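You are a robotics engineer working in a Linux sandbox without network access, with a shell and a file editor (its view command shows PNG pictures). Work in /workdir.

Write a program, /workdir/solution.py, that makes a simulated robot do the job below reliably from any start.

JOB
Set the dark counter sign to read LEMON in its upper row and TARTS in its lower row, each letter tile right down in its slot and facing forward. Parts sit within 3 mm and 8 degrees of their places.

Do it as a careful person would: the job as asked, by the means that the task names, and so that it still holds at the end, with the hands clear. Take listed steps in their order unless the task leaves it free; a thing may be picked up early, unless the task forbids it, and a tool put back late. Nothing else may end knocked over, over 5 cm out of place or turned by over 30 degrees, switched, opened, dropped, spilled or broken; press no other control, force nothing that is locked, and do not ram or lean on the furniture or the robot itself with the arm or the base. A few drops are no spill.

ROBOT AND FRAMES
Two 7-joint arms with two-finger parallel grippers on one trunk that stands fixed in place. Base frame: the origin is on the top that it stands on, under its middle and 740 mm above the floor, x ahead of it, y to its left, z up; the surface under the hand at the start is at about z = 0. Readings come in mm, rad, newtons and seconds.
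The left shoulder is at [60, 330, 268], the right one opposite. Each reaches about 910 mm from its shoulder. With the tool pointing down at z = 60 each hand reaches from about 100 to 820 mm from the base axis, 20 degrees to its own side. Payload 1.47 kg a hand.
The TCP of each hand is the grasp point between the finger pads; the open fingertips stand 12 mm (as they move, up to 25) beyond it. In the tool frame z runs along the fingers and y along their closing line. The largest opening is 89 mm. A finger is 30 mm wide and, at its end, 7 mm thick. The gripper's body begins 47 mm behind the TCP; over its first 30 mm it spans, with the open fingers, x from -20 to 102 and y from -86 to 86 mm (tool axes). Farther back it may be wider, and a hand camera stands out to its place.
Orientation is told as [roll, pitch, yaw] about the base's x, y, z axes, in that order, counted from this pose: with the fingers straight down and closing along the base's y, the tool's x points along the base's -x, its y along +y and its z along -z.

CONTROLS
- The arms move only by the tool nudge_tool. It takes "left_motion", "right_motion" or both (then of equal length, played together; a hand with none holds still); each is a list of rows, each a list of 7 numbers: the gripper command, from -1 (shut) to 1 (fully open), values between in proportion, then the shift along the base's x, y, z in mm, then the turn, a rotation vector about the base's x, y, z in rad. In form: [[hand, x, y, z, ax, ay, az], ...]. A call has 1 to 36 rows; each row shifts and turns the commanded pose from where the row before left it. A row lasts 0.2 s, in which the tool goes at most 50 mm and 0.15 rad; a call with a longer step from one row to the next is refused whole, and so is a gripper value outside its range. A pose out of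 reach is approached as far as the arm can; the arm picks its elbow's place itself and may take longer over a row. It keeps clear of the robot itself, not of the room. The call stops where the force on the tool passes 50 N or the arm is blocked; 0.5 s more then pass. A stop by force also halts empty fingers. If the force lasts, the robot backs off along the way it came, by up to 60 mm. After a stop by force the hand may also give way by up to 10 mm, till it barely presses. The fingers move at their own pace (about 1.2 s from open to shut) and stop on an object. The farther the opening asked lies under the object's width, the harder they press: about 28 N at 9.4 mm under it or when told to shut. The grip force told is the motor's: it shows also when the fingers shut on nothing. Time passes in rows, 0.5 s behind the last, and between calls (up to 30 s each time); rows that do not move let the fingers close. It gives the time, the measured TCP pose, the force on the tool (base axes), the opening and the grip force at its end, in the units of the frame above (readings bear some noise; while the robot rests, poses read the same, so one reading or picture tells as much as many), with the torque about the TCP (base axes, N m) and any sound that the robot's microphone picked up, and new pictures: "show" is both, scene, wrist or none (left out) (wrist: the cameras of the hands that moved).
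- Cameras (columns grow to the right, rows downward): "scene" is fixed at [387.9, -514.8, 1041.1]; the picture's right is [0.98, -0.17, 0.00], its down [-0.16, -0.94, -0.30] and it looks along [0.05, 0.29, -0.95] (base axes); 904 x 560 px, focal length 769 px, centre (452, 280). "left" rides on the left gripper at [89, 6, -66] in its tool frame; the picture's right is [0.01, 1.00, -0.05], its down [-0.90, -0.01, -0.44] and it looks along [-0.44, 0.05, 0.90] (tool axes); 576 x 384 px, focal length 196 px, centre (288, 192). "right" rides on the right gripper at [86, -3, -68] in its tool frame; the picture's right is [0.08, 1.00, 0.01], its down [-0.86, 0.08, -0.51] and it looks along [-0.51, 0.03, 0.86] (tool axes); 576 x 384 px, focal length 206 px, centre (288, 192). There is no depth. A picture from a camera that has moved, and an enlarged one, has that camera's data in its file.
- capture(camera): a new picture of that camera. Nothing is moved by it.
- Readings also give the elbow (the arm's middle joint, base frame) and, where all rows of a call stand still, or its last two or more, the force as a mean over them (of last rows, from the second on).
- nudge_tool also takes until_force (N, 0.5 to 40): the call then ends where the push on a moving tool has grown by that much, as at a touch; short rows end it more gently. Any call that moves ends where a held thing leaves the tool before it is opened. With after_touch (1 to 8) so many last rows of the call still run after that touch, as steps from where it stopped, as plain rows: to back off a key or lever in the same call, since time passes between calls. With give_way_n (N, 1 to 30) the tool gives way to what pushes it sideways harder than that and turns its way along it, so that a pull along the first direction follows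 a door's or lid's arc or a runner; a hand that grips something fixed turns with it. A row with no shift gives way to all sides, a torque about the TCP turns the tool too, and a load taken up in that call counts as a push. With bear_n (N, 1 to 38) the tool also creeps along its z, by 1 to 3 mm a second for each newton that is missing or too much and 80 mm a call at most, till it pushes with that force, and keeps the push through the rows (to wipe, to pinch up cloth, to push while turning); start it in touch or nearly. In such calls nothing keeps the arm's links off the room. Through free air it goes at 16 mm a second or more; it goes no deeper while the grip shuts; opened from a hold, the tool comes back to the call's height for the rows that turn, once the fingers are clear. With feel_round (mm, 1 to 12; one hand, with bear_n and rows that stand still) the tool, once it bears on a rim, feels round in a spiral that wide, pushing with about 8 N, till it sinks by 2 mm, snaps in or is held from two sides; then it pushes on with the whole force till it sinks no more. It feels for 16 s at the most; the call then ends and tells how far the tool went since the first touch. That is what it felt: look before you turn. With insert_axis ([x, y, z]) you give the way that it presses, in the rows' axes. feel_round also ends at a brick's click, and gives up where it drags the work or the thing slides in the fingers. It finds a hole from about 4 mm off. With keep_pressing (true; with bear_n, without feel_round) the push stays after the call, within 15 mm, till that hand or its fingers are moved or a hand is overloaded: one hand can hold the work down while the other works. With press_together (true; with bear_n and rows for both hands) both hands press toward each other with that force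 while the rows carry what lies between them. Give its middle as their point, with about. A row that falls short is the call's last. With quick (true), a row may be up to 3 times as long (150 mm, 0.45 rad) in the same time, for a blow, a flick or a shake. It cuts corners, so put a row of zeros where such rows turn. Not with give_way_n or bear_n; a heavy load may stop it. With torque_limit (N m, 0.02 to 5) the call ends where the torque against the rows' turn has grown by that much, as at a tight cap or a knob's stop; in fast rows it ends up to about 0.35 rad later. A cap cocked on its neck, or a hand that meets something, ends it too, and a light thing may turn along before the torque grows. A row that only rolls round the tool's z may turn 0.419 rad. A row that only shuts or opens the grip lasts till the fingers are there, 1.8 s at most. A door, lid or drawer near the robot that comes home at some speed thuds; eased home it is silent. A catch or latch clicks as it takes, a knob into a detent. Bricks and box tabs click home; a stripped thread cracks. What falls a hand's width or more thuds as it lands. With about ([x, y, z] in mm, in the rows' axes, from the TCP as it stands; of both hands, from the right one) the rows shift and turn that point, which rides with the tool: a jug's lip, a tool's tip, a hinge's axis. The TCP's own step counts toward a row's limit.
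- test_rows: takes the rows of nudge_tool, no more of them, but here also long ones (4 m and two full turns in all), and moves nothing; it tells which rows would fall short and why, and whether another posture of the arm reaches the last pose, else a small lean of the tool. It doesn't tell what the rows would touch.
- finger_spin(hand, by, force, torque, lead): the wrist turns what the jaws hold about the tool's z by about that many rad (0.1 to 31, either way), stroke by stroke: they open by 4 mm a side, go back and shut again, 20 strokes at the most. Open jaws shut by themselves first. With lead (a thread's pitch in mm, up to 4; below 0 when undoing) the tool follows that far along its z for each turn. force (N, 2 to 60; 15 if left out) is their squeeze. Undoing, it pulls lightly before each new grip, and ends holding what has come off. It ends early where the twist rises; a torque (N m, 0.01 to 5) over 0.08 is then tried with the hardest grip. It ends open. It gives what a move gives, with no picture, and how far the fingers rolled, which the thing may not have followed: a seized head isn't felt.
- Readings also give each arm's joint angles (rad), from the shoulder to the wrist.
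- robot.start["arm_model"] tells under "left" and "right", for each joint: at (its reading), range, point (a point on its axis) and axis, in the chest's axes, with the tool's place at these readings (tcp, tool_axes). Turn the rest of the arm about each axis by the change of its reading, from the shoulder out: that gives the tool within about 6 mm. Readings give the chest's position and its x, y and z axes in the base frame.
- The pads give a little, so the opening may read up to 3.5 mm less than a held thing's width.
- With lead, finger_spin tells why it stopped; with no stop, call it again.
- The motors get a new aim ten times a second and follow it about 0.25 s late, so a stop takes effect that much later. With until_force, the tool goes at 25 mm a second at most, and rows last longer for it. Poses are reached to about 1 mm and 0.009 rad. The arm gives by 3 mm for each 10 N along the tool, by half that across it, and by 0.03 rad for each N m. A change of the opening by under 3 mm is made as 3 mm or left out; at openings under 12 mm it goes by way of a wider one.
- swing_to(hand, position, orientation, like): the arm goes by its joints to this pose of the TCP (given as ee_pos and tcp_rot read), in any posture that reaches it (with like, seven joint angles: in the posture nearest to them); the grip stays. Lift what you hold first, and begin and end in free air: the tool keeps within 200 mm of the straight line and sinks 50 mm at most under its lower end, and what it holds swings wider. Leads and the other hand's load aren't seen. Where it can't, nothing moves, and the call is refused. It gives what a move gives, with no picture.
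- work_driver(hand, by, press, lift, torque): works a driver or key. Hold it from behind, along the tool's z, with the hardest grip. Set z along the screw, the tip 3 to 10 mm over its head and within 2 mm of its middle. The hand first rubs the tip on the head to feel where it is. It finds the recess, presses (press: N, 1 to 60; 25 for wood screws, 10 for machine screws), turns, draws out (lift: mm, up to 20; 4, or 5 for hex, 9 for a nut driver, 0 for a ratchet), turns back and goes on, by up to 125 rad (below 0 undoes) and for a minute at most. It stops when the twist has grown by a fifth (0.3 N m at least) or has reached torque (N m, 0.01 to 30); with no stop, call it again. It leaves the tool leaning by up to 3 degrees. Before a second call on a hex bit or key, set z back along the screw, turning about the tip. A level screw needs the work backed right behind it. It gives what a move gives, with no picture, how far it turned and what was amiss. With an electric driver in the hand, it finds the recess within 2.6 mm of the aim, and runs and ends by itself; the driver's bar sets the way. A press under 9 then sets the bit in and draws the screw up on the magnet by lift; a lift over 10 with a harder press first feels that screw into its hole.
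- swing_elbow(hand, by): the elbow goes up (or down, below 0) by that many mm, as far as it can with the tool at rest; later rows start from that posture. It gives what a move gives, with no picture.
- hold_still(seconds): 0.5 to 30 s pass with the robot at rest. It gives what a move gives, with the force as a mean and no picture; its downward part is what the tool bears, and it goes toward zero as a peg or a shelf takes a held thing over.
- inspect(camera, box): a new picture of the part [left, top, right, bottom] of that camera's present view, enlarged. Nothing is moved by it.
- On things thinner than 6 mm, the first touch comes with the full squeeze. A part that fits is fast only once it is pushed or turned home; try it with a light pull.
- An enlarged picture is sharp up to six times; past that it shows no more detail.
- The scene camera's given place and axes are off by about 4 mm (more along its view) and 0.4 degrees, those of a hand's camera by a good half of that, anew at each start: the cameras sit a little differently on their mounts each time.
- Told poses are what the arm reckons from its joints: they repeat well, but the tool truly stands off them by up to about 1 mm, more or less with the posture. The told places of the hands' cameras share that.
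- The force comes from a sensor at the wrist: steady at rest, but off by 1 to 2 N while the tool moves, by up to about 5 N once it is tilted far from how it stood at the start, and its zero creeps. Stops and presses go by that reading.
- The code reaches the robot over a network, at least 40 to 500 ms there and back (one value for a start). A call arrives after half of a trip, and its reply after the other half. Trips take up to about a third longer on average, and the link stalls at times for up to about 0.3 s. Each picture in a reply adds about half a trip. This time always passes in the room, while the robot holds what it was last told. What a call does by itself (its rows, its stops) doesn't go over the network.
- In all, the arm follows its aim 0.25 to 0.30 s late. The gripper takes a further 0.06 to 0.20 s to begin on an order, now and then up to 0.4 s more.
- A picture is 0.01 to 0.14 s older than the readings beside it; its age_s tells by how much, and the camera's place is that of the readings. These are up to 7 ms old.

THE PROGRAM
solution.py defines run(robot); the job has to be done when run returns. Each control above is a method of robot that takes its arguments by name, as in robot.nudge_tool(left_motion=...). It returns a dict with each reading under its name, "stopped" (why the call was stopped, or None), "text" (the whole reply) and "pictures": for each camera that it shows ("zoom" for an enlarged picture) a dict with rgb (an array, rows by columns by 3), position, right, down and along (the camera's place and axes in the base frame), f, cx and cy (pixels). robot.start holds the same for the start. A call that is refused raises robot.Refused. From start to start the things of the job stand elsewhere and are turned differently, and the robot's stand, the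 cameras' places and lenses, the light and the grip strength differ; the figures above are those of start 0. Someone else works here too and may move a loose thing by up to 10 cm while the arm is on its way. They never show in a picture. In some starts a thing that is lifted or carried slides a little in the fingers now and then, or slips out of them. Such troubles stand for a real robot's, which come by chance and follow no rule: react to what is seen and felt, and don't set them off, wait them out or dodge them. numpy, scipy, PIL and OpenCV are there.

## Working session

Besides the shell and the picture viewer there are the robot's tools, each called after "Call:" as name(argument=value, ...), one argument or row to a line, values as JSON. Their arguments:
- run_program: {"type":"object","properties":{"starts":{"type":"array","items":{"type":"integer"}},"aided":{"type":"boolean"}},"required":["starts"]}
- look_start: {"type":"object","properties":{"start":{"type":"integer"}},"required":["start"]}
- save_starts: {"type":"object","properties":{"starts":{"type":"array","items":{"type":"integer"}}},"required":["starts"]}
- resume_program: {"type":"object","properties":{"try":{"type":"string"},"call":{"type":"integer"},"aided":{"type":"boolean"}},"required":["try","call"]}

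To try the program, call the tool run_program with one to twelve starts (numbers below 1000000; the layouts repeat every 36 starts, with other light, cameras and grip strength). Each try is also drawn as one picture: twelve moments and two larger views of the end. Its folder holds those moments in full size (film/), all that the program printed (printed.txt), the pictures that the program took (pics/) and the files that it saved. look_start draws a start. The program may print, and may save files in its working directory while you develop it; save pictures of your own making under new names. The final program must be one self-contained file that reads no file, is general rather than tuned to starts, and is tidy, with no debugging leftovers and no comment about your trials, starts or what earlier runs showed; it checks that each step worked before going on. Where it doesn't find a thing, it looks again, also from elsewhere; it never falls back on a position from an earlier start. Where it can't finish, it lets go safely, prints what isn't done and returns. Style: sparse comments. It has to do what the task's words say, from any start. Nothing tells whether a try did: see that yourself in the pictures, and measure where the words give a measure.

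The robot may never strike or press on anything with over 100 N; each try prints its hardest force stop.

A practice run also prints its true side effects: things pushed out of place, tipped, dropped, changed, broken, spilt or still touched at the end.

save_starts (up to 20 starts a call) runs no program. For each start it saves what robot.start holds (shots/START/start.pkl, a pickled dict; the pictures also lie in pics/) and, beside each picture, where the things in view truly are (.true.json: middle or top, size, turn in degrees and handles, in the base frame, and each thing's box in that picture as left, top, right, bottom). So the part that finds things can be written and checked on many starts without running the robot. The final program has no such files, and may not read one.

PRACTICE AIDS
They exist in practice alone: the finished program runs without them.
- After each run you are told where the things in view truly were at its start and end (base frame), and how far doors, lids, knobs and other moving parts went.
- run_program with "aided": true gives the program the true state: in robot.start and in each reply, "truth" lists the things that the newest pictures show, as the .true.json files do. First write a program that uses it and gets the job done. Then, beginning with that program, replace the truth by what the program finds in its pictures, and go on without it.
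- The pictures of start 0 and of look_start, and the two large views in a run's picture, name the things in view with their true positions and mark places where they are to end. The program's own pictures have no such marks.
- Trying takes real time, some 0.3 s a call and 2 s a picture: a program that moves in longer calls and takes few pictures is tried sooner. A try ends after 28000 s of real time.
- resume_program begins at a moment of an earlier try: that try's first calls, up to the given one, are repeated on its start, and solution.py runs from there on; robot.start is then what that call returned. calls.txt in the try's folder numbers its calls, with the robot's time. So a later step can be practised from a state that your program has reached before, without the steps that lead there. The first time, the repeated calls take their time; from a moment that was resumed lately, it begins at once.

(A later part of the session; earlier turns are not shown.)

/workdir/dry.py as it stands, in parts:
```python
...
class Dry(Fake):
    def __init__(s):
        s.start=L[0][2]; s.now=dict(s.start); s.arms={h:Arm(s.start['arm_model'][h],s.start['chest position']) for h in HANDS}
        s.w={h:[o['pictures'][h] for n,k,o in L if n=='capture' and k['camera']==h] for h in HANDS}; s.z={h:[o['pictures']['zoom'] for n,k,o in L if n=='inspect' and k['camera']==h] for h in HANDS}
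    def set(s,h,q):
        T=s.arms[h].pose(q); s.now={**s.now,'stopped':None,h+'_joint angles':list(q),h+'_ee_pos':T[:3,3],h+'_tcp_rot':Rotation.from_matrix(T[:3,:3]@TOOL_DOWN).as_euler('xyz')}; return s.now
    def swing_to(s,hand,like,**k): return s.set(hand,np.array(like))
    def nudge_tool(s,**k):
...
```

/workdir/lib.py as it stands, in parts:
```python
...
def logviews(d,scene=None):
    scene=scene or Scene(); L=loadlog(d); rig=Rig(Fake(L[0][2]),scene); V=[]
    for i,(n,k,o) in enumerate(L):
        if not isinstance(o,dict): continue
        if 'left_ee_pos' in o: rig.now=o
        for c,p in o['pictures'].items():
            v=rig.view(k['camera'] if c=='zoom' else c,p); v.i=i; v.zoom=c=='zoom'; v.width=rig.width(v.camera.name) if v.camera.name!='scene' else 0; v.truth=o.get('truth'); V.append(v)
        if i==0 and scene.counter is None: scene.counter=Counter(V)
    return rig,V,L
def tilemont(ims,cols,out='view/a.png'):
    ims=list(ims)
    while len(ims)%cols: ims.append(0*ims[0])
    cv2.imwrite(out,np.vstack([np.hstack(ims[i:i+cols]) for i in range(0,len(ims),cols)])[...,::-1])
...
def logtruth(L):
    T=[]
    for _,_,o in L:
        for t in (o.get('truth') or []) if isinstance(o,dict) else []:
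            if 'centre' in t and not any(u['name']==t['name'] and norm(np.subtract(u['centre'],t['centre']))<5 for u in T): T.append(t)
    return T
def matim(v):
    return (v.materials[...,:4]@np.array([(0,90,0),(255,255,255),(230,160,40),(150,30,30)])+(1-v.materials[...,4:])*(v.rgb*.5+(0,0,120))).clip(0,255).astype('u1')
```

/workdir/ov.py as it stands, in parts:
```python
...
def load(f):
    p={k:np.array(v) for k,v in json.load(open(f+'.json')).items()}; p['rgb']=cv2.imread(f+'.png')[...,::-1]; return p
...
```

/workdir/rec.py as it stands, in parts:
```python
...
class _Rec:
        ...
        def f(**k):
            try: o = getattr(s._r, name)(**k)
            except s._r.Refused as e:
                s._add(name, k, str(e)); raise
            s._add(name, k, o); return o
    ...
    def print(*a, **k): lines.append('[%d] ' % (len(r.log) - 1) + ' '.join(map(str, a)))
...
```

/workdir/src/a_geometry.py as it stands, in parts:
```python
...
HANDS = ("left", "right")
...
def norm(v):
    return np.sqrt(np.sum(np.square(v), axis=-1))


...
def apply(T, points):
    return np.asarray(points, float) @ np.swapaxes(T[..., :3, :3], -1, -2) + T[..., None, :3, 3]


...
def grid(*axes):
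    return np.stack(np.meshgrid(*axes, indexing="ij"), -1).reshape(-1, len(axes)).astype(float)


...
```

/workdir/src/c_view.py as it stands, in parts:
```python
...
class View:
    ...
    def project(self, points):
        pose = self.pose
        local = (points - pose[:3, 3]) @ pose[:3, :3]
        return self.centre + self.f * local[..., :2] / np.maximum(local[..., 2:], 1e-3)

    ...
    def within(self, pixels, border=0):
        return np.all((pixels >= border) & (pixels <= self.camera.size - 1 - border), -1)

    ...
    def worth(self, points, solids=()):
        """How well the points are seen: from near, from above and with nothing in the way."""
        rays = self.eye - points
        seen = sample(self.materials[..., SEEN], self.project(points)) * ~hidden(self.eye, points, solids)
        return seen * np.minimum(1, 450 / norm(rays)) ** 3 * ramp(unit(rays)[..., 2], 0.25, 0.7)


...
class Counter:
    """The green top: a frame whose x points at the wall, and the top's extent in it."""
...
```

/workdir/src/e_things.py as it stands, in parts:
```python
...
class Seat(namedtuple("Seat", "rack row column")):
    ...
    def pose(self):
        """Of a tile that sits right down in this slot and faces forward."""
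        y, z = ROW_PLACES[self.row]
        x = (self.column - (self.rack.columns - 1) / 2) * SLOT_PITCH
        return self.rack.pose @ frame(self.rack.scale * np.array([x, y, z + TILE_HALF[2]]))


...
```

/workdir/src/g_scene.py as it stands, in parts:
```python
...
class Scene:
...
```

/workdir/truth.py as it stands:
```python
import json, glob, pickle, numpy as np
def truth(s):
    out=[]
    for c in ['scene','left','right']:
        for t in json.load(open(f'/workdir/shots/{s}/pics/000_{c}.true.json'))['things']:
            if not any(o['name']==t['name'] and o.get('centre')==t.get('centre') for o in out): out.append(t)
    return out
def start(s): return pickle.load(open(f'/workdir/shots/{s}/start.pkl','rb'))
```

Call:
run_program(
  starts=[0,4,5,14,15,17,18,20,21,25,26,29],
  aided=true,
)

```text
start 0: the program ran to its end; ended at 141 s after 85 calls; force stops 0; side effects: none; picture: runs/008_start0/film.png
truly, at the start (base frame, mm): counter sign middle [434.0, -139.0, 25.0], turned 134.0 degrees; letter t tile middle [629.0, -504.0, 26.0], turned 93.0 degrees; letter a tile middle [643.0, -225.0, 66.0], turned 129.0 degrees; letter r tile middle [170.0, -108.0, 66.0], turned 104.0 degrees; letter t tile middle [536.0, -409.0, 26.0], turned -122.0 degrees; letter s tile middle [442.0, -366.0, 26.0], turned -29.0 degrees; letter l tile middle [148.0, -24.0, 66.0], turned 105.0 degrees; letter e tile middle [99.0, -37.0, 38.0], turned 105.0 degrees; letter m tile middle [696.0, -294.0, 66.0], turned 129.0 degrees; letter o tile middle [110.0, -79.0, 38.0], turned 104.0 degrees; letter n tile middle [290.0, -158.0, 26.0], turned -60.0 degrees; sign card middle [666.0, -77.0, 94.0], turned -48.0 degrees; letter c tile middle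 [159.0, -66.0, 66.0], turned -75.0 degrees; letter h tile middle [181.0, -150.0, 66.0], turned -75.0 degrees; letter p tile middle [669.0, -259.0, 66.0], turned -52.0 degrees; letter block middle [138.0, -94.0, 25.0], turned -75.0 degrees
truly, at the end (base frame, mm): counter sign middle [434.0, -139.0, 25.0], turned 134.0 degrees; letter t tile middle [629.0, -504.0, 26.0], turned 93.0 degrees; letter a tile middle [643.0, -225.0, 66.0], turned 129.0 degrees; letter r tile middle [170.0, -108.0, 66.0], turned 104.0 degrees; letter t tile middle [536.0, -409.0, 26.0], turned -122.0 degrees; letter s tile middle [442.0, -366.0, 26.0], turned -29.0 degrees; letter l tile middle [148.0, -24.0, 66.0], turned 105.0 degrees; letter e tile middle [99.0, -37.0, 38.0], turned 105.0 degrees; letter m tile middle [696.0, -294.0, 66.0], turned 129.0 degrees; letter o tile middle [110.0, -79.0, 38.0], turned 104.0 degrees; letter n tile middle [290.0, -158.0, 26.0], turned -60.0 degrees; letter u tile middle [723.0, -328.0, 66.0], turned -52.0 degrees; letter c tile middle [159.0, -66.0, 66.0], turned -75.0 degrees; letter p tile middle [669.0, -259.0, 66.0], turned -52.0 degrees; letter h tile middle [181.0, -150.0, 66.0], turned -75.0 degrees; letter block middle [661.0, -293.0, 25.0], turned -52.0 degrees
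[49] calibrated [0.91 0.95 1.   0.92 1.   0.99 0.97 1.   1.   0.97 1.   1.  ] [ 435.  -138.8   -0.6] 227.5
[49] surveyed 14 78.8
[61] Trying another viewpoint: a swing was refused: it found no way there; nothing moved
[85] read ?????????????? 140.7
[85] calls 86 pics 48 real 223 cpu 38

start 4: the simulator could not run this start; take another

start 5: the program ran to its end; ended at 206 s after 107 calls; force stops 0; side effects: none; picture: runs/008_start5/film.png
truly, at the start (base frame, mm): counter sign middle [213.0, -234.0, 20.0], turned -108.0 degrees; letter t tile middle [413.0, -570.0, 21.0], turned -34.0 degrees; letter a tile middle [104.0, 144.0, 62.0], turned 133.0 degrees; letter r tile middle [496.0, -432.0, 62.0], turned 106.0 degrees; letter t tile middle [472.0, -347.0, 62.0], turned -74.0 degrees; letter s tile middle [267.0, -390.0, 21.0], turned 53.0 degrees; letter l tile middle [9.0, 87.0, 21.0], turned 107.0 degrees; letter e tile middle [433.0, -404.0, 33.0], turned 105.0 degrees; letter m tile middle [164.0, 79.0, 62.0], turned 133.0 degrees; letter o tile middle [96.0, 76.0, 33.0], turned -47.0 degrees; letter n tile middle [114.0, -90.0, 21.0], turned 35.0 degrees; letter u tile middle [507.0, -475.0, 62.0], turned -74.0 degrees; letter p tile middle [484.0, -390.0, 62.0], turned -74.0 degrees; letter block middle [463.0, -418.0, 20.0], turned -74.0 degrees; sign card middle [620.0, -255.0, 86.0], turned -78.0 degrees; letter h tile middle [194.0, 46.0, 62.0], turned -47.0 degrees
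truly, at the end (base frame, mm): counter sign middle [213.0, -234.0, 20.0], turned -108.0 degrees; letter t tile middle [413.0, -570.0, 21.0], turned -34.0 degrees; letter a tile middle [104.0, 144.0, 62.0], turned 133.0 degrees; letter r tile middle [496.0, -432.0, 62.0], turned 106.0 degrees; letter t tile middle [472.0, -347.0, 62.0], turned -74.0 degrees; letter s tile middle [267.0, -390.0, 21.0], turned 53.0 degrees; letter l tile middle [9.0, 87.0, 21.0], turned 107.0 degrees; letter e tile middle [433.0, -404.0, 33.0], turned 105.0 degrees; letter m tile middle [164.0, 79.0, 62.0], turned 133.0 degrees; letter o tile middle [96.0, 76.0, 33.0], turned -47.0 degrees; letter n tile middle [114.0, -90.0, 21.0], turned 35.0 degrees; letter u tile middle [507.0, -475.0, 62.0], turned -74.0 degrees; letter block middle [463.0, -418.0, 20.0], turned -74.0 degrees; letter p tile middle [484.0, -390.0, 62.0], turned -74.0 degrees; lid middle [350.0, 431.0, 159.0], turned -23.0 degrees
[83] calibrated [0.99 0.97 0.96 0.99 0.94 1.   0.92 1.   1.   1.   1.   1.  ] [ 213.5 -234.5   -6.7] 233.6
[83] surveyed 14 157.6
[107] read ?????????????? 204.5
[107] calls 108 pics 45 real 865 cpu 86

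start 14: the simulator could not run this start; take another

start 15: the simulator could not run this start; take another

start 17: the program ran to its end; ended at 127 s after 87 calls; force stops 0; side effects: none; picture: runs/008_start17/film.png
truly, at the start (base frame, mm): counter sign middle [248.0, -327.0, 20.0], turned -33.0 degrees; letter t tile middle [67.0, -672.0, 21.0], turned -57.0 degrees; letter a tile middle [223.0, -42.0, 62.0], turned 80.0 degrees; letter r tile middle [253.0, -493.0, 62.0], turned -110.0 degrees; letter t tile middle [76.0, -534.0, 21.0], turned 98.0 degrees; letter s tile middle [55.0, -434.0, 21.0], turned -114.0 degrees; letter l tile middle [184.0, 150.0, 1.0], turned 16.0 degrees; letter e tile middle [179.0, 10.0, 33.0], turned 80.0 degrees; letter m tile middle [238.0, 45.0, 62.0], turned 80.0 degrees; letter o tile middle [223.0, -575.0, 62.0], turned -110.0 degrees; lid middle [609.0, 93.0, 156.0], turned -49.0 degrees; letter c tile middle [230.0, 1.0, 62.0], turned -100.0 degrees; letter h tile middle [215.0, -85.0, 62.0], turned -100.0 degrees; glass storage jar middle [609.0, 93.0, 74.0], turned -49.0 degrees; letter u tile middle [208.0, -617.0, 62.0], turned -110.0 degrees; letter block middle [199.0, -15.0, 20.0], turned -100.0 degrees
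truly, at the end (base frame, mm): counter sign middle [248.0, -327.0, 20.0], turned -33.0 degrees; letter t tile middle [67.0, -672.0, 21.0], turned -57.0 degrees; letter a tile middle [223.0, -42.0, 62.0], turned 80.0 degrees; letter r tile middle [253.0, -493.0, 62.0], turned -110.0 degrees; letter t tile middle [76.0, -534.0, 21.0], turned 98.0 degrees; letter s tile middle [55.0, -434.0, 21.0], turned -114.0 degrees; letter l tile middle [184.0, 150.0, 1.0], turned 16.0 degrees; letter e tile middle [179.0, 10.0, 33.0], turned 80.0 degrees; letter m tile middle [238.0, 45.0, 62.0], turned 80.0 degrees; letter o tile middle [223.0, -575.0, 62.0], turned -110.0 degrees; letter n tile middle [203.0, -187.0, 21.0], turned 122.0 degrees; letter c tile middle [230.0, 1.0, 62.0], turned -100.0 degrees; letter h tile middle [215.0, -85.0, 62.0], turned -100.0 degrees; letter block middle [199.0, -15.0, 20.0], turned -100.0 degrees; letter u tile middle [208.0, -617.0, 62.0], turned -110.0 degrees; letter p tile middle [238.0, -534.0, 62.0], turned -110.0 degrees
[51] calibrated [0.99 1.   0.94 0.97 0.98 0.89 0.94 1.   1.   0.97 1.   1.  ] [ 247.5 -327.4   -6.2] 231.4
[51] surveyed 15 73.9
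[60] Trying another viewpoint: the arm took another posture
[87] read ??????????-??-? 126.6
[87] calls 88 pics 52 real 839 cpu 86

start 18: the program ran to its end; ended at 137 s after 98 calls; force stops 0; side effects: none; picture: runs/008_start18/film.png
truly, at the start (base frame, mm): counter sign middle [320.0, -136.0, 17.0], turned -157.0 degrees; letter t tile middle [303.0, -557.0, 18.0], turned 12.0 degrees; letter a tile middle [169.0, 61.0, 58.0], turned -115.0 degrees; letter r tile middle [490.0, -311.0, 58.0], turned -102.0 degrees; letter t tile middle [431.0, -343.0, 30.0], turned 78.0 degrees; letter s tile middle [279.0, -318.0, 18.0], turned 102.0 degrees; letter l tile middle [195.0, 240.0, -2.0], turned -25.0 degrees; letter e tile middle [206.0, 140.0, 58.0], turned -115.0 degrees; letter m tile middle [141.0, 122.0, 30.0], turned 65.0 degrees; letter o tile middle [472.0, -396.0, 58.0], turned -102.0 degrees; letter p tile middle [481.0, -354.0, 58.0], turned -102.0 degrees; letter block middle [449.0, -369.0, 17.0], turned -102.0 degrees; letter u tile middle [462.0, -439.0, 58.0], turned -102.0 degrees; letter c tile middle [188.0, 100.0, 58.0], turned -115.0 degrees; sign card middle [687.0, -261.0, 84.0], turned -82.0 degrees; letter h tile middle [151.0, 21.0, 58.0], turned -115.0 degrees
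truly, at the end (base frame, mm): counter sign middle [320.0, -136.0, 17.0], turned -157.0 degrees; letter t tile middle [303.0, -557.0, 18.0], turned 12.0 degrees; letter a tile middle [169.0, 61.0, 58.0], turned -115.0 degrees; letter r tile middle [490.0, -311.0, 58.0], turned -102.0 degrees; letter t tile middle [431.0, -343.0, 30.0], turned 78.0 degrees; letter s tile middle [279.0, -318.0, 18.0], turned 102.0 degrees; letter l tile middle [195.0, 240.0, -2.0], turned -25.0 degrees; letter e tile middle [206.0, 140.0, 58.0], turned -115.0 degrees; letter m tile middle [141.0, 122.0, 30.0], turned 65.0 degrees; letter o tile middle [472.0, -396.0, 58.0], turned -102.0 degrees; letter n tile middle [81.0, -18.0, -2.0], turned 121.0 degrees; letter h tile middle [151.0, 21.0, 58.0], turned -115.0 degrees; letter c tile middle [188.0, 100.0, 58.0], turned -115.0 degrees; letter block middle [153.0, 92.0, 17.0], turned -115.0 degrees; letter p tile middle [481.0, -354.0, 58.0], turned -102.0 degrees; letter block middle [449.0, -369.0, 17.0], turned -102.0 degrees
[61] calibrated [0.89 0.89 1.   0.99 0.98 0.97 1.   1.   1.   0.97 1.   1.  ] [ 319.2 -135.7   -8.4] 229.5
[61] surveyed 14 85.5
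[98] read ????????????-? 136.9
[98] calls 99 pics 51 real 839 cpu 89

start 20: the program ran to its end; ended at 183 s after 100 calls; force stops 0; side effects: none; picture: runs/008_start20/film.png
truly, at the start (base frame, mm): counter sign middle [259.0, -187.0, 24.0], turned -42.0 degrees; letter t tile middle [121.0, -545.0, 25.0], turned 58.0 degrees; letter a tile middle [169.0, 55.0, 36.0], turned -85.0 degrees; letter r tile middle [216.0, 102.0, 64.0], turned -85.0 degrees; letter t tile middle [154.0, -474.0, 25.0], turned 134.0 degrees; letter s tile middle [89.0, -412.0, 25.0], turned -26.0 degrees; letter l tile middle [111.0, 186.0, 25.0], turned -172.0 degrees; letter e tile middle [257.0, -410.0, 64.0], turned 103.0 degrees; letter m tile middle [276.0, -494.0, 64.0], turned 103.0 degrees; letter o tile middle [222.0, 16.0, 64.0], turned 95.0 degrees; letter n tile middle [176.0, -31.0, 36.0], turned 95.0 degrees; letter u tile middle [285.0, -536.0, 64.0], turned -77.0 degrees; letter h tile middle [226.0, -27.0, 64.0], turned -85.0 degrees; letter block middle [244.0, -479.0, 24.0], turned -77.0 degrees; letter c tile middle [219.0, 59.0, 64.0], turned -85.0 degrees; letter p tile middle [266.0, -452.0, 64.0], turned -77.0 degrees
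truly, at the end (base frame, mm): counter sign middle [259.0, -187.0, 24.0], turned -42.0 degrees; letter t tile middle [121.0, -545.0, 25.0], turned 58.0 degrees; letter a tile middle [169.0, 55.0, 36.0], turned -85.0 degrees; letter r tile middle [216.0, 102.0, 64.0], turned -85.0 degrees; letter t tile middle [154.0, -474.0, 25.0], turned 134.0 degrees; letter s tile middle [89.0, -412.0, 25.0], turned -26.0 degrees; letter l tile middle [111.0, 186.0, 25.0], turned -172.0 degrees; letter e tile middle [257.0, -410.0, 64.0], turned 103.0 degrees; letter m tile middle [276.0, -494.0, 64.0], turned 103.0 degrees; letter o tile middle [222.0, 16.0, 64.0], turned 95.0 degrees; letter n tile middle [176.0, -31.0, 36.0], turned 95.0 degrees; lid middle [408.0, 301.0, 157.0], turned -130.0 degrees; glass storage jar middle [408.0, 301.0, 76.0], turned -130.0 degrees; sign card middle [509.0, -457.0, 97.0], turned -76.0 degrees; letter p tile middle [266.0, -452.0, 64.0], turned -77.0 degrees; letter c tile middle [219.0, 59.0, 64.0], turned -85.0 degrees
[69] calibrated [1.   0.97 1.   0.94 0.97 1.   0.97 1.   1.   1.   1.   1.  ] [ 258.9 -187.7   -2. ] 225.9
[69] surveyed 16 121.2
[76] rival [ 439. -310.   20.] 0.09 0.0 74
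[77] rival [ 161. -351.   98.] 0.12 0 66
[78] rival [ 496. -288.   20.] 0.18 0 57
[87] rival [ 160. -351.   99.] 0.29 0 140
[96] rival [ 495. -285.   26.] 0.17 0 124
[98] rival [ 438. -312.   24.] 0.18 0 142
[100] read ????????????? 182.6
[100] calls 101 pics 49 real 864 cpu 92

start 21: the program ran to its end; ended at 124 s after 83 calls; force stops 0; side effects: none; picture: runs/008_start21/film.png
truly, at the start (base frame, mm): counter sign middle [389.0, 112.0, 21.0], turned 26.0 degrees; letter t tile middle [30.0, -108.0, 22.0], turned 39.0 degrees; letter a tile middle [206.0, -93.0, 63.0], turned -148.0 degrees; letter r tile middle [281.0, -45.0, 63.0], turned 33.0 degrees; letter t tile middle [96.0, 58.0, 22.0], turned -151.0 degrees; letter s tile middle [202.0, 63.0, 12.0], turned -48.0 degrees; letter l tile middle [693.0, 375.0, 22.0], turned -147.0 degrees; letter e tile middle [630.0, 143.0, 34.0], turned -149.0 degrees; letter m tile middle [706.0, 189.0, 34.0], turned 31.0 degrees; letter o tile middle [771.0, 167.0, 63.0], turned -147.0 degrees; letter n tile middle [695.0, 121.0, 63.0], turned -149.0 degrees; sign card middle [418.0, -159.0, 96.0], turned -166.0 degrees; letter p tile middle [244.0, -69.0, 63.0], turned -147.0 degrees; letter u tile middle [169.0, -117.0, 63.0], turned -147.0 degrees; letter block middle [210.0, -58.0, 21.0], turned -147.0 degrees; letter h tile middle [657.0, 98.0, 63.0], turned -149.0 degrees
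truly, at the end (base frame, mm): counter sign middle [389.0, 112.0, 21.0], turned 26.0 degrees; letter t tile middle [30.0, -108.0, 22.0], turned 39.0 degrees; letter a tile middle [206.0, -93.0, 63.0], turned -148.0 degrees; letter r tile middle [281.0, -45.0, 63.0], turned 33.0 degrees; letter t tile middle [96.0, 58.0, 22.0], turned -151.0 degrees; letter s tile middle [202.0, 63.0, 12.0], turned -48.0 degrees; letter l tile middle [693.0, 375.0, 22.0], turned -147.0 degrees; letter e tile middle [630.0, 143.0, 34.0], turned -149.0 degrees; letter m tile middle [706.0, 189.0, 34.0], turned 31.0 degrees; letter o tile middle [771.0, 167.0, 63.0], turned -147.0 degrees; letter n tile middle [695.0, 121.0, 63.0], turned -149.0 degrees; letter c tile middle [733.0, 144.0, 63.0], turned -149.0 degrees; letter u tile middle [169.0, -117.0, 63.0], turned -147.0 degrees; letter block middle [699.0, 157.0, 21.0], turned -149.0 degrees; letter p tile middle [244.0, -69.0, 63.0], turned -147.0 degrees; letter block middle [210.0, -58.0, 21.0], turned -147.0 degrees
[57] calibrated [0.98 1.   0.97 0.98 1.   0.98 0.97 1.   1.   0.94 1.   1.  ] [389.4 111.   -6.1] 233.4
[57] surveyed 14 88.0
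[83] read ?????????????? 123.4
[83] calls 84 pics 46 real 196 cpu 32

start 25: the simulator could not run this start; take another

start 26: the simulator could not run this start; take another

start 29: the program ran to its end; ended at 138 s after 95 calls; force stops 0; side effects: none; picture: runs/008_start29/film.png
truly, at the start (base frame, mm): counter sign middle [423.0, 110.0, 18.0], turned -31.0 degrees; letter t tile middle [53.0, 74.0, 19.0], turned -47.0 degrees; letter a tile middle [785.0, 180.0, 59.0], turned -15.0 degrees; letter r tile middle [268.0, -74.0, 59.0], turned 3.0 degrees; letter t tile middle [195.0, 135.0, 19.0], turned -131.0 degrees; letter s tile middle [279.0, 164.0, 19.0], turned -36.0 degrees; letter l tile middle [757.0, 240.0, 30.0], turned -15.0 degrees; letter e tile middle [798.0, 229.0, 30.0], turned 165.0 degrees; letter m tile middle [702.0, 202.0, 59.0], turned 165.0 degrees; letter o tile middle [181.0, -78.0, 59.0], turned 3.0 degrees; letter n tile middle [591.0, 166.0, 19.0], turned 161.0 degrees; letter h tile middle [660.0, 213.0, 59.0], turned 165.0 degrees; sign card middle [413.0, -246.0, 81.0], turned -161.0 degrees; letter p tile middle [225.0, -76.0, 59.0], turned -177.0 degrees; letter c tile middle [743.0, 191.0, 59.0], turned 165.0 degrees; letter block middle [730.0, 223.0, 18.0], turned 165.0 degrees
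truly, at the end (base frame, mm): counter sign middle [423.0, 110.0, 18.0], turned -31.0 degrees; letter t tile middle [53.0, 74.0, 19.0], turned -47.0 degrees; letter a tile middle [785.0, 180.0, 59.0], turned -15.0 degrees; letter r tile middle [268.0, -74.0, 59.0], turned 3.0 degrees; letter t tile middle [195.0, 135.0, 19.0], turned -131.0 degrees; letter s tile middle [279.0, 164.0, 19.0], turned -36.0 degrees; letter l tile middle [757.0, 240.0, 30.0], turned -15.0 degrees; letter e tile middle [798.0, 229.0, 30.0], turned 165.0 degrees; letter m tile middle [702.0, 202.0, 59.0], turned 165.0 degrees; letter o tile middle [181.0, -78.0, 59.0], turned 3.0 degrees; letter n tile middle [591.0, 166.0, 19.0], turned 161.0 degrees; letter u tile middle [138.0, -80.0, 59.0], turned -177.0 degrees; letter block middle [202.0, -50.0, 18.0], turned -177.0 degrees; letter p tile middle [225.0, -76.0, 59.0], turned -177.0 degrees
[50] Trying another viewpoint: the arm took another posture
[62] calibrated [1.   1.   0.95 0.92 1.   1.   0.97 1.   1.   1.   1.   1.  ] [423.  110.4  -8.2] 227.4
[62] surveyed 14 91.0
[95] read ?????????????? 137.4
[95] calls 96 pics 47 real 834 cpu 86
```

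```bash
cd /workdir && ls runs | tr '\n' ' ' && cat > t_eval.py <<'E'
exec(open('lib.py').read())
import sys,collections
F=collections.defaultdict(list)
for d in sys.argv[1:]:
    try: S=pickle.load(open(d+'/scene.pkl','rb'))
    except Exception: continue
    L=pickle.load(open(d+'/log.pkl','rb')); T=[t for t in logtruth(L) if 'tile' in t['name']]; out=[]; got=[]
    def who(P):
        c=apply(P,[-6*S['scale']*Z])[0]; t=min(T,key=lambda t:norm(c-t['centre'])); return t,norm(c-t['centre']),c
    for P,l,seat in S['tiles']:
        t,e,c=who(P); got.append(t); y=(np.degrees(np.arctan2(P[1,0],P[0,0]))-t['yaw']+180)%360-180
        out.append('%s%s %.1f %.0f'%(t['name'][7],'' if seat else '*',e,y)+('' if l and e<3 else ' !%s %s'%(c.round(),P[2,:3].round(1))))
    print(d,'|'.join(out),'missing',[(t['name'],t['centre']) for t in T if t not in got])
    for ink,sl,P in S['faces']: F[who(P)[0]['name'][7].upper() if np.mean(ink[4:-4,4:-4]>.25)>=.02 else '_'].append((ink,sl))
pickle.dump(dict(F),open('faces.pkl','wb'))
rows=[]
for k in sorted(F):
    ims=[i for i,_ in sorted(F[k],key=lambda f:-f[1] if k!='_' else -f[0].max())][:16]; rows.append(np.hstack(ims+[0*ims[0]]*(16-len(ims))))
im=(255*(1-np.vstack(rows))).clip(0,255).astype('u1'); cv2.imwrite('view/a.png',cv2.resize(np.hstack([im[:252],im[252:]]),None,fx=2,fy=2))
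E
python t_eval.py runs/008*
```

```text
003_start2 003_start4 005_start33 006_start21 006_start25 006_start9 007_start1 007_start37 008_start0 008_start14 008_start15 008_start17 008_start18 008_start20 008_start21 008_start25 008_start26 008_start29 008_start4 008_start5 runs/008_start0 a 1.1 -1|p 3.6 -3 ![ 673. -259.   65.] [0. 0. 1.]|m 2.3 -0|u 1.5 -1|l 2.7 -0|c 1.9 -1|r 1.5 -1|h 1.9 -1|e 1.1 0|o 1.2 0|t* 1.2 -0|s* 1.0 -0|n* 2.4 -2|t* 1.2 0 missing []
runs/008_start17 r 1.7 -0|p 2.1 -0|o 2.6 1|u 2.6 1|m 1.3 0|c 2.1 1|a 1.5 0|h 1.5 1|e 1.0 0|l* 0.6 1|s* 1.1 -0 ![  54. -434.   21.] [0. 0. 1.]|t* 1.6 0|t* 0.8 0|r* 285.6 -174 ![ 529. -472.   -8.] [ 0.7 -0.7  0. ]|n* 0.9 1 missing []
runs/008_start18 r 0.4 -0|p 0.2 -1|o 1.2 -1|u 0.5 0|t 1.5 -1|e 0.4 -0|c 0.7 -0|a 0.6 -0|h 0.8 -0|m 1.1 0|t* 0.7 -1|l* 1.1 -0|n* 2.1 180 ![ 81. -18.   0.] [-0.  1.  0.]|s* 0.6 0 missing []
runs/008_start20 e 1.9 -0|p 2.1 0|m 2.2 1|u 1.6 0|r 1.0 1|c 1.2 1|o 2.1 -1|h 1.3 -0|a 0.7 1|n 2.3 -0|t* 2.0 -2|l* 1.2 0|t* 1.1 -1 missing [('letter s tile', [89.0, -412.0, 25.0])]
runs/008_start21 r 1.6 -1|p 4.2 -1 ![242. -72.  61.] [0. 0. 1.]|a 4.6 -2 ![204. -97.  61.] [0. 0. 1.]|u 4.8 -1 ![ 167. -121.   61.] [0. 0. 1.]|o 5.5 -1 ![772. 162.  61.] [0. 0. 1.]|c 2.1 2|n 2.2 2|h 2.2 1|m 1.7 1|e 1.9 1|l* 1.6 -0|t* 1.2 1|s* 1.1 -28|t* 1.0 -0 missing []
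runs/008_start29 r 2.3 0|p 1.6 0|o 1.9 -0|u 1.8 -1|a 1.8 1|c 1.8 1|m 1.5 1|h 1.4 0|e 1.2 1|l 1.6 0|t* 1.1 1|t* 2.3 0|s* 1.2 -0|n* 1.1 0 missing []
runs/008_start5 t 2.5 -1|p 2.3 -2|r 2.3 -1|u 2.9 0|e 1.4 -0|a 4.1 0 ![101. 147.  61.] [0. 0. 1.]|c 5.9 0 ![134. 117.  61.] [0. 0. 1.]|m 4.6 0 ![161.  82.  61.] [0. 0. 1.]|h 4.0 1 ![195.  50.  61.] [0. 0. 1.]|o 3.9 1 ![95. 80. 32.] [0. 0. 1.]|l* 1.2 -2|n* 1.4 -0|t* 0.7 -1|s* 1.7 1 missing []
```

View /workdir/view/a.png

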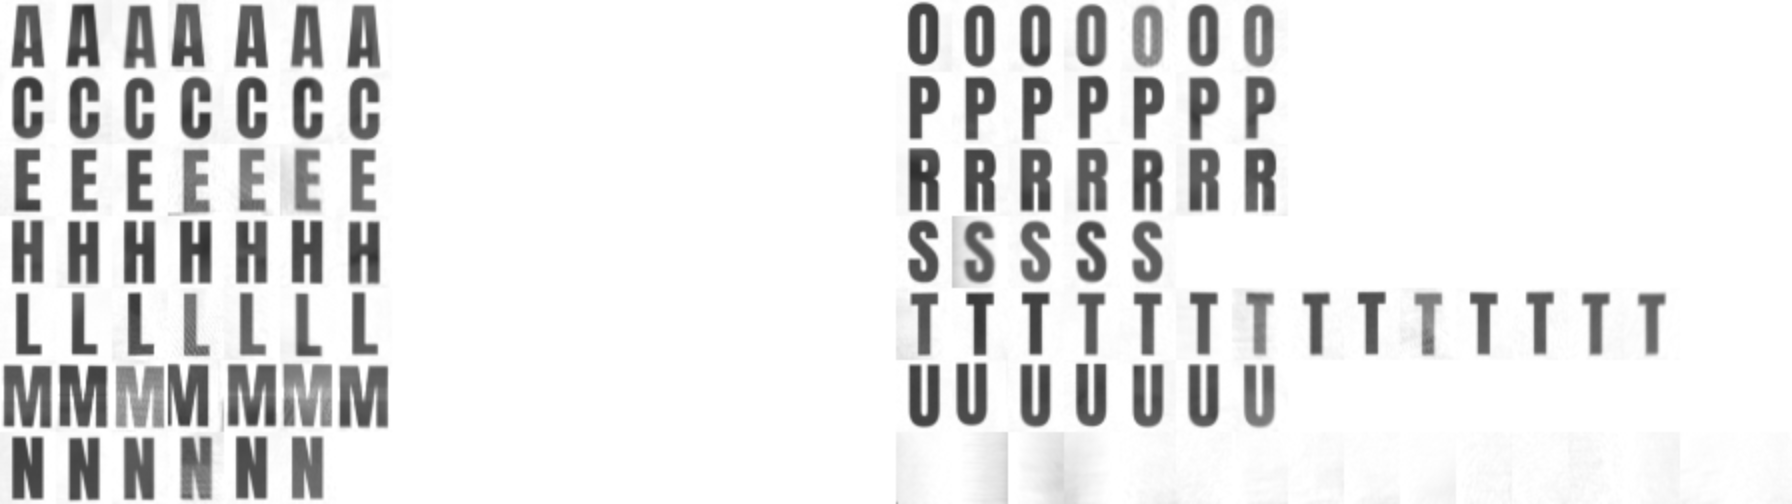

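```bash
cd /workdir && cat >> lib.py <<'E'
def restore(d):
    S=pickle.load(open(d+'/scene.pkl','rb')); sc=Scene(); sc.counter=Counter.__new__(Counter); vars(sc.counter).update(S['counter'])
    rig,V,L=logviews(d,sc); sc.level,sc.scale,sc.measured=S['level'],S['scale'],True
    for h in HANDS: rig.cameras[h].error=S['errors'][h]
    for h,g in S['grey'].items(): rig.cameras[h].to_grey=g
    first=min(v.i for v in V if v.zoom); sc.views=[v for v in V if v.i<first and v.camera.name!='scene']
    return sc,rig,V,L,S
def crops(views,p,r=70,n=6,size=250):
    p=np.array([p],float); vs=[v for v in views if v.within(v.project(p))[0]]; vs.sort(key=lambda v:-v.worth(p+grid((-20,0,20),(-20,0,20),[0])).mean()); a=[];b=[]
    for v in vs[:n]:
        k=size/(2*r*v.f/((p[0]-v.eye)@v.pose[:3,2])); c=v.project(p)[0]; M=np.array([[k,0,size/2-k*c[0]],[0,k,size/2-k*c[1]]])
        a.append(cv2.warpAffine(v.rgb,M,(size,size))); b.append(cv2.warpAffine(matim(v),M,(size,size)))
    pad=[np.zeros((size,size,3),'u1')]*(n-len(a)); return a+pad+b+pad
E
cat > t_a.py <<'E'
exec(open('lib.py').read())
sc,rig,V,L,S=restore('runs/008_start20'); ims=crops(sc.views,(89,-412,30))+crops(sc.views,(460,-300,20),120); print(S['card'],[t for t in logtruth(L) if 'card' in t['name']])
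tilemont(ims,6)
for d in glob.glob('runs/008*/log.pkl'):
    L=pickle.load(open(d,'rb')); now=L[0][2]
    for i,(n,k,o) in enumerate(L):
        if n=='swing_to':
            j=k['hand']+'_joint angles'
            if not isinstance(o,dict) or np.abs(np.subtract(o[j],k['like'])).max()>.2: print(d[9:17],i,k['hand'],np.array(now[j]),np.array(k['like']),np.array(o[j]) if isinstance(o,dict) else o,np.round(k['position']))
        if isinstance(o,dict) and 'left_ee_pos' in o: now=o
E
python t_a.py
```

```text
(array([[   0.24,    0.97,    0.  ,  513.05],
       [  -0.97,    0.24,    0.  , -468.91],
       [   0.  ,    0.  ,    1.  ,   -1.97],
       [   0.  ,    0.  ,    0.  ,    1.  ]]), np.float64(0.9823057400523851)) [{'name': 'sign card', 'centre': [509.0, -457.0, 97.0], 'size': [317.0, 156.0, 198.0], 'yaw': -76.0, 'tilt': 0, 'foot_top_z': [-1.0, 196.0]}]
start29/ 13 right [ 0.53  0.05  0.1   1.65 -0.01  1.44  0.38] [ 1.75  0.05 -0.    1.72 -0.1   1.51  1.79] [ 1.5   0.05  0.25  1.72 -0.11  1.52  1.8 ] [  3. 126. 316.]
start29/ 36 right [ 1.    0.36  0.11  0.84 -0.18  1.13  0.98] [ 1.5   0.1   0.2   0.57 -0.07  1.05  0.96] [ 1.32  0.09  0.42  0.59 -0.12  1.05  0.97] [ 20. 156. 908.]
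start29/ 50 left [ 0.83  0.13  0.11  1.8  -0.33  1.19  1.38] [-0.19  0.01  0.06  1.78 -0.17  1.34  1.38] [ 0.23  0.01 -0.37  1.78 -0.16  1.34  1.38] [538. 430. 318.]
start0/l 16 left [ 0.23 -0.42 -0.01  2.15  0.09  1.4   0.96] [ 1.83  0.04  0.    1.78  0.1   1.49 -0.93] [ 1.56  0.04  0.28  1.77  0.09  1.49 -0.92] [-79. -98. 295.]
start0/l 61 left [ 0.93  0.3  -0.37  0.73  0.23  1.11 -0.62] [ 1.76  0.03  0.13  0.97 -0.05  0.99 -1.14] it found no way there; nothing moved [-111. -207.  778.]
start17/ 60 left [-0.49 -0.11 -0.1   1.76 -0.01  1.49  0.34] [ 0.89 -0.01  0.    1.97  0.03  1.51  0.56] [ 0.27 -0.01  0.63  1.97  0.04  1.51  0.56] [297.  22. 245.]
start18/ 11 right [ 1.08 -0.45 -0.61  2.19 -0.26  1.34  0.34] [-0.58  0.   -0.    1.87 -0.34  1.43  1.08] [-0.37  0.01 -0.22  1.86 -0.34  1.44  1.08] [ 387. -639.  291.]
start18/ 62 left [-0.56 -0.1  -0.04  1.75 -0.    1.49  0.11] [ 0.2  -0.04 -0.02  1.84  0.04  1.35 -0.76] [-0.12 -0.04  0.3   1.84  0.06  1.35 -0.77] [516. 236. 311.]
start20/ 57 right [-1.74 -0.1  -0.05  1.75 -0.01  1.49 -2.49] [-0.94 -0.03 -0.03  1.75  0.13  1.58 -2.17] [-1.24 -0.03  0.27  1.75  0.14  1.58 -2.18] [ 331. -667.  334.]
```

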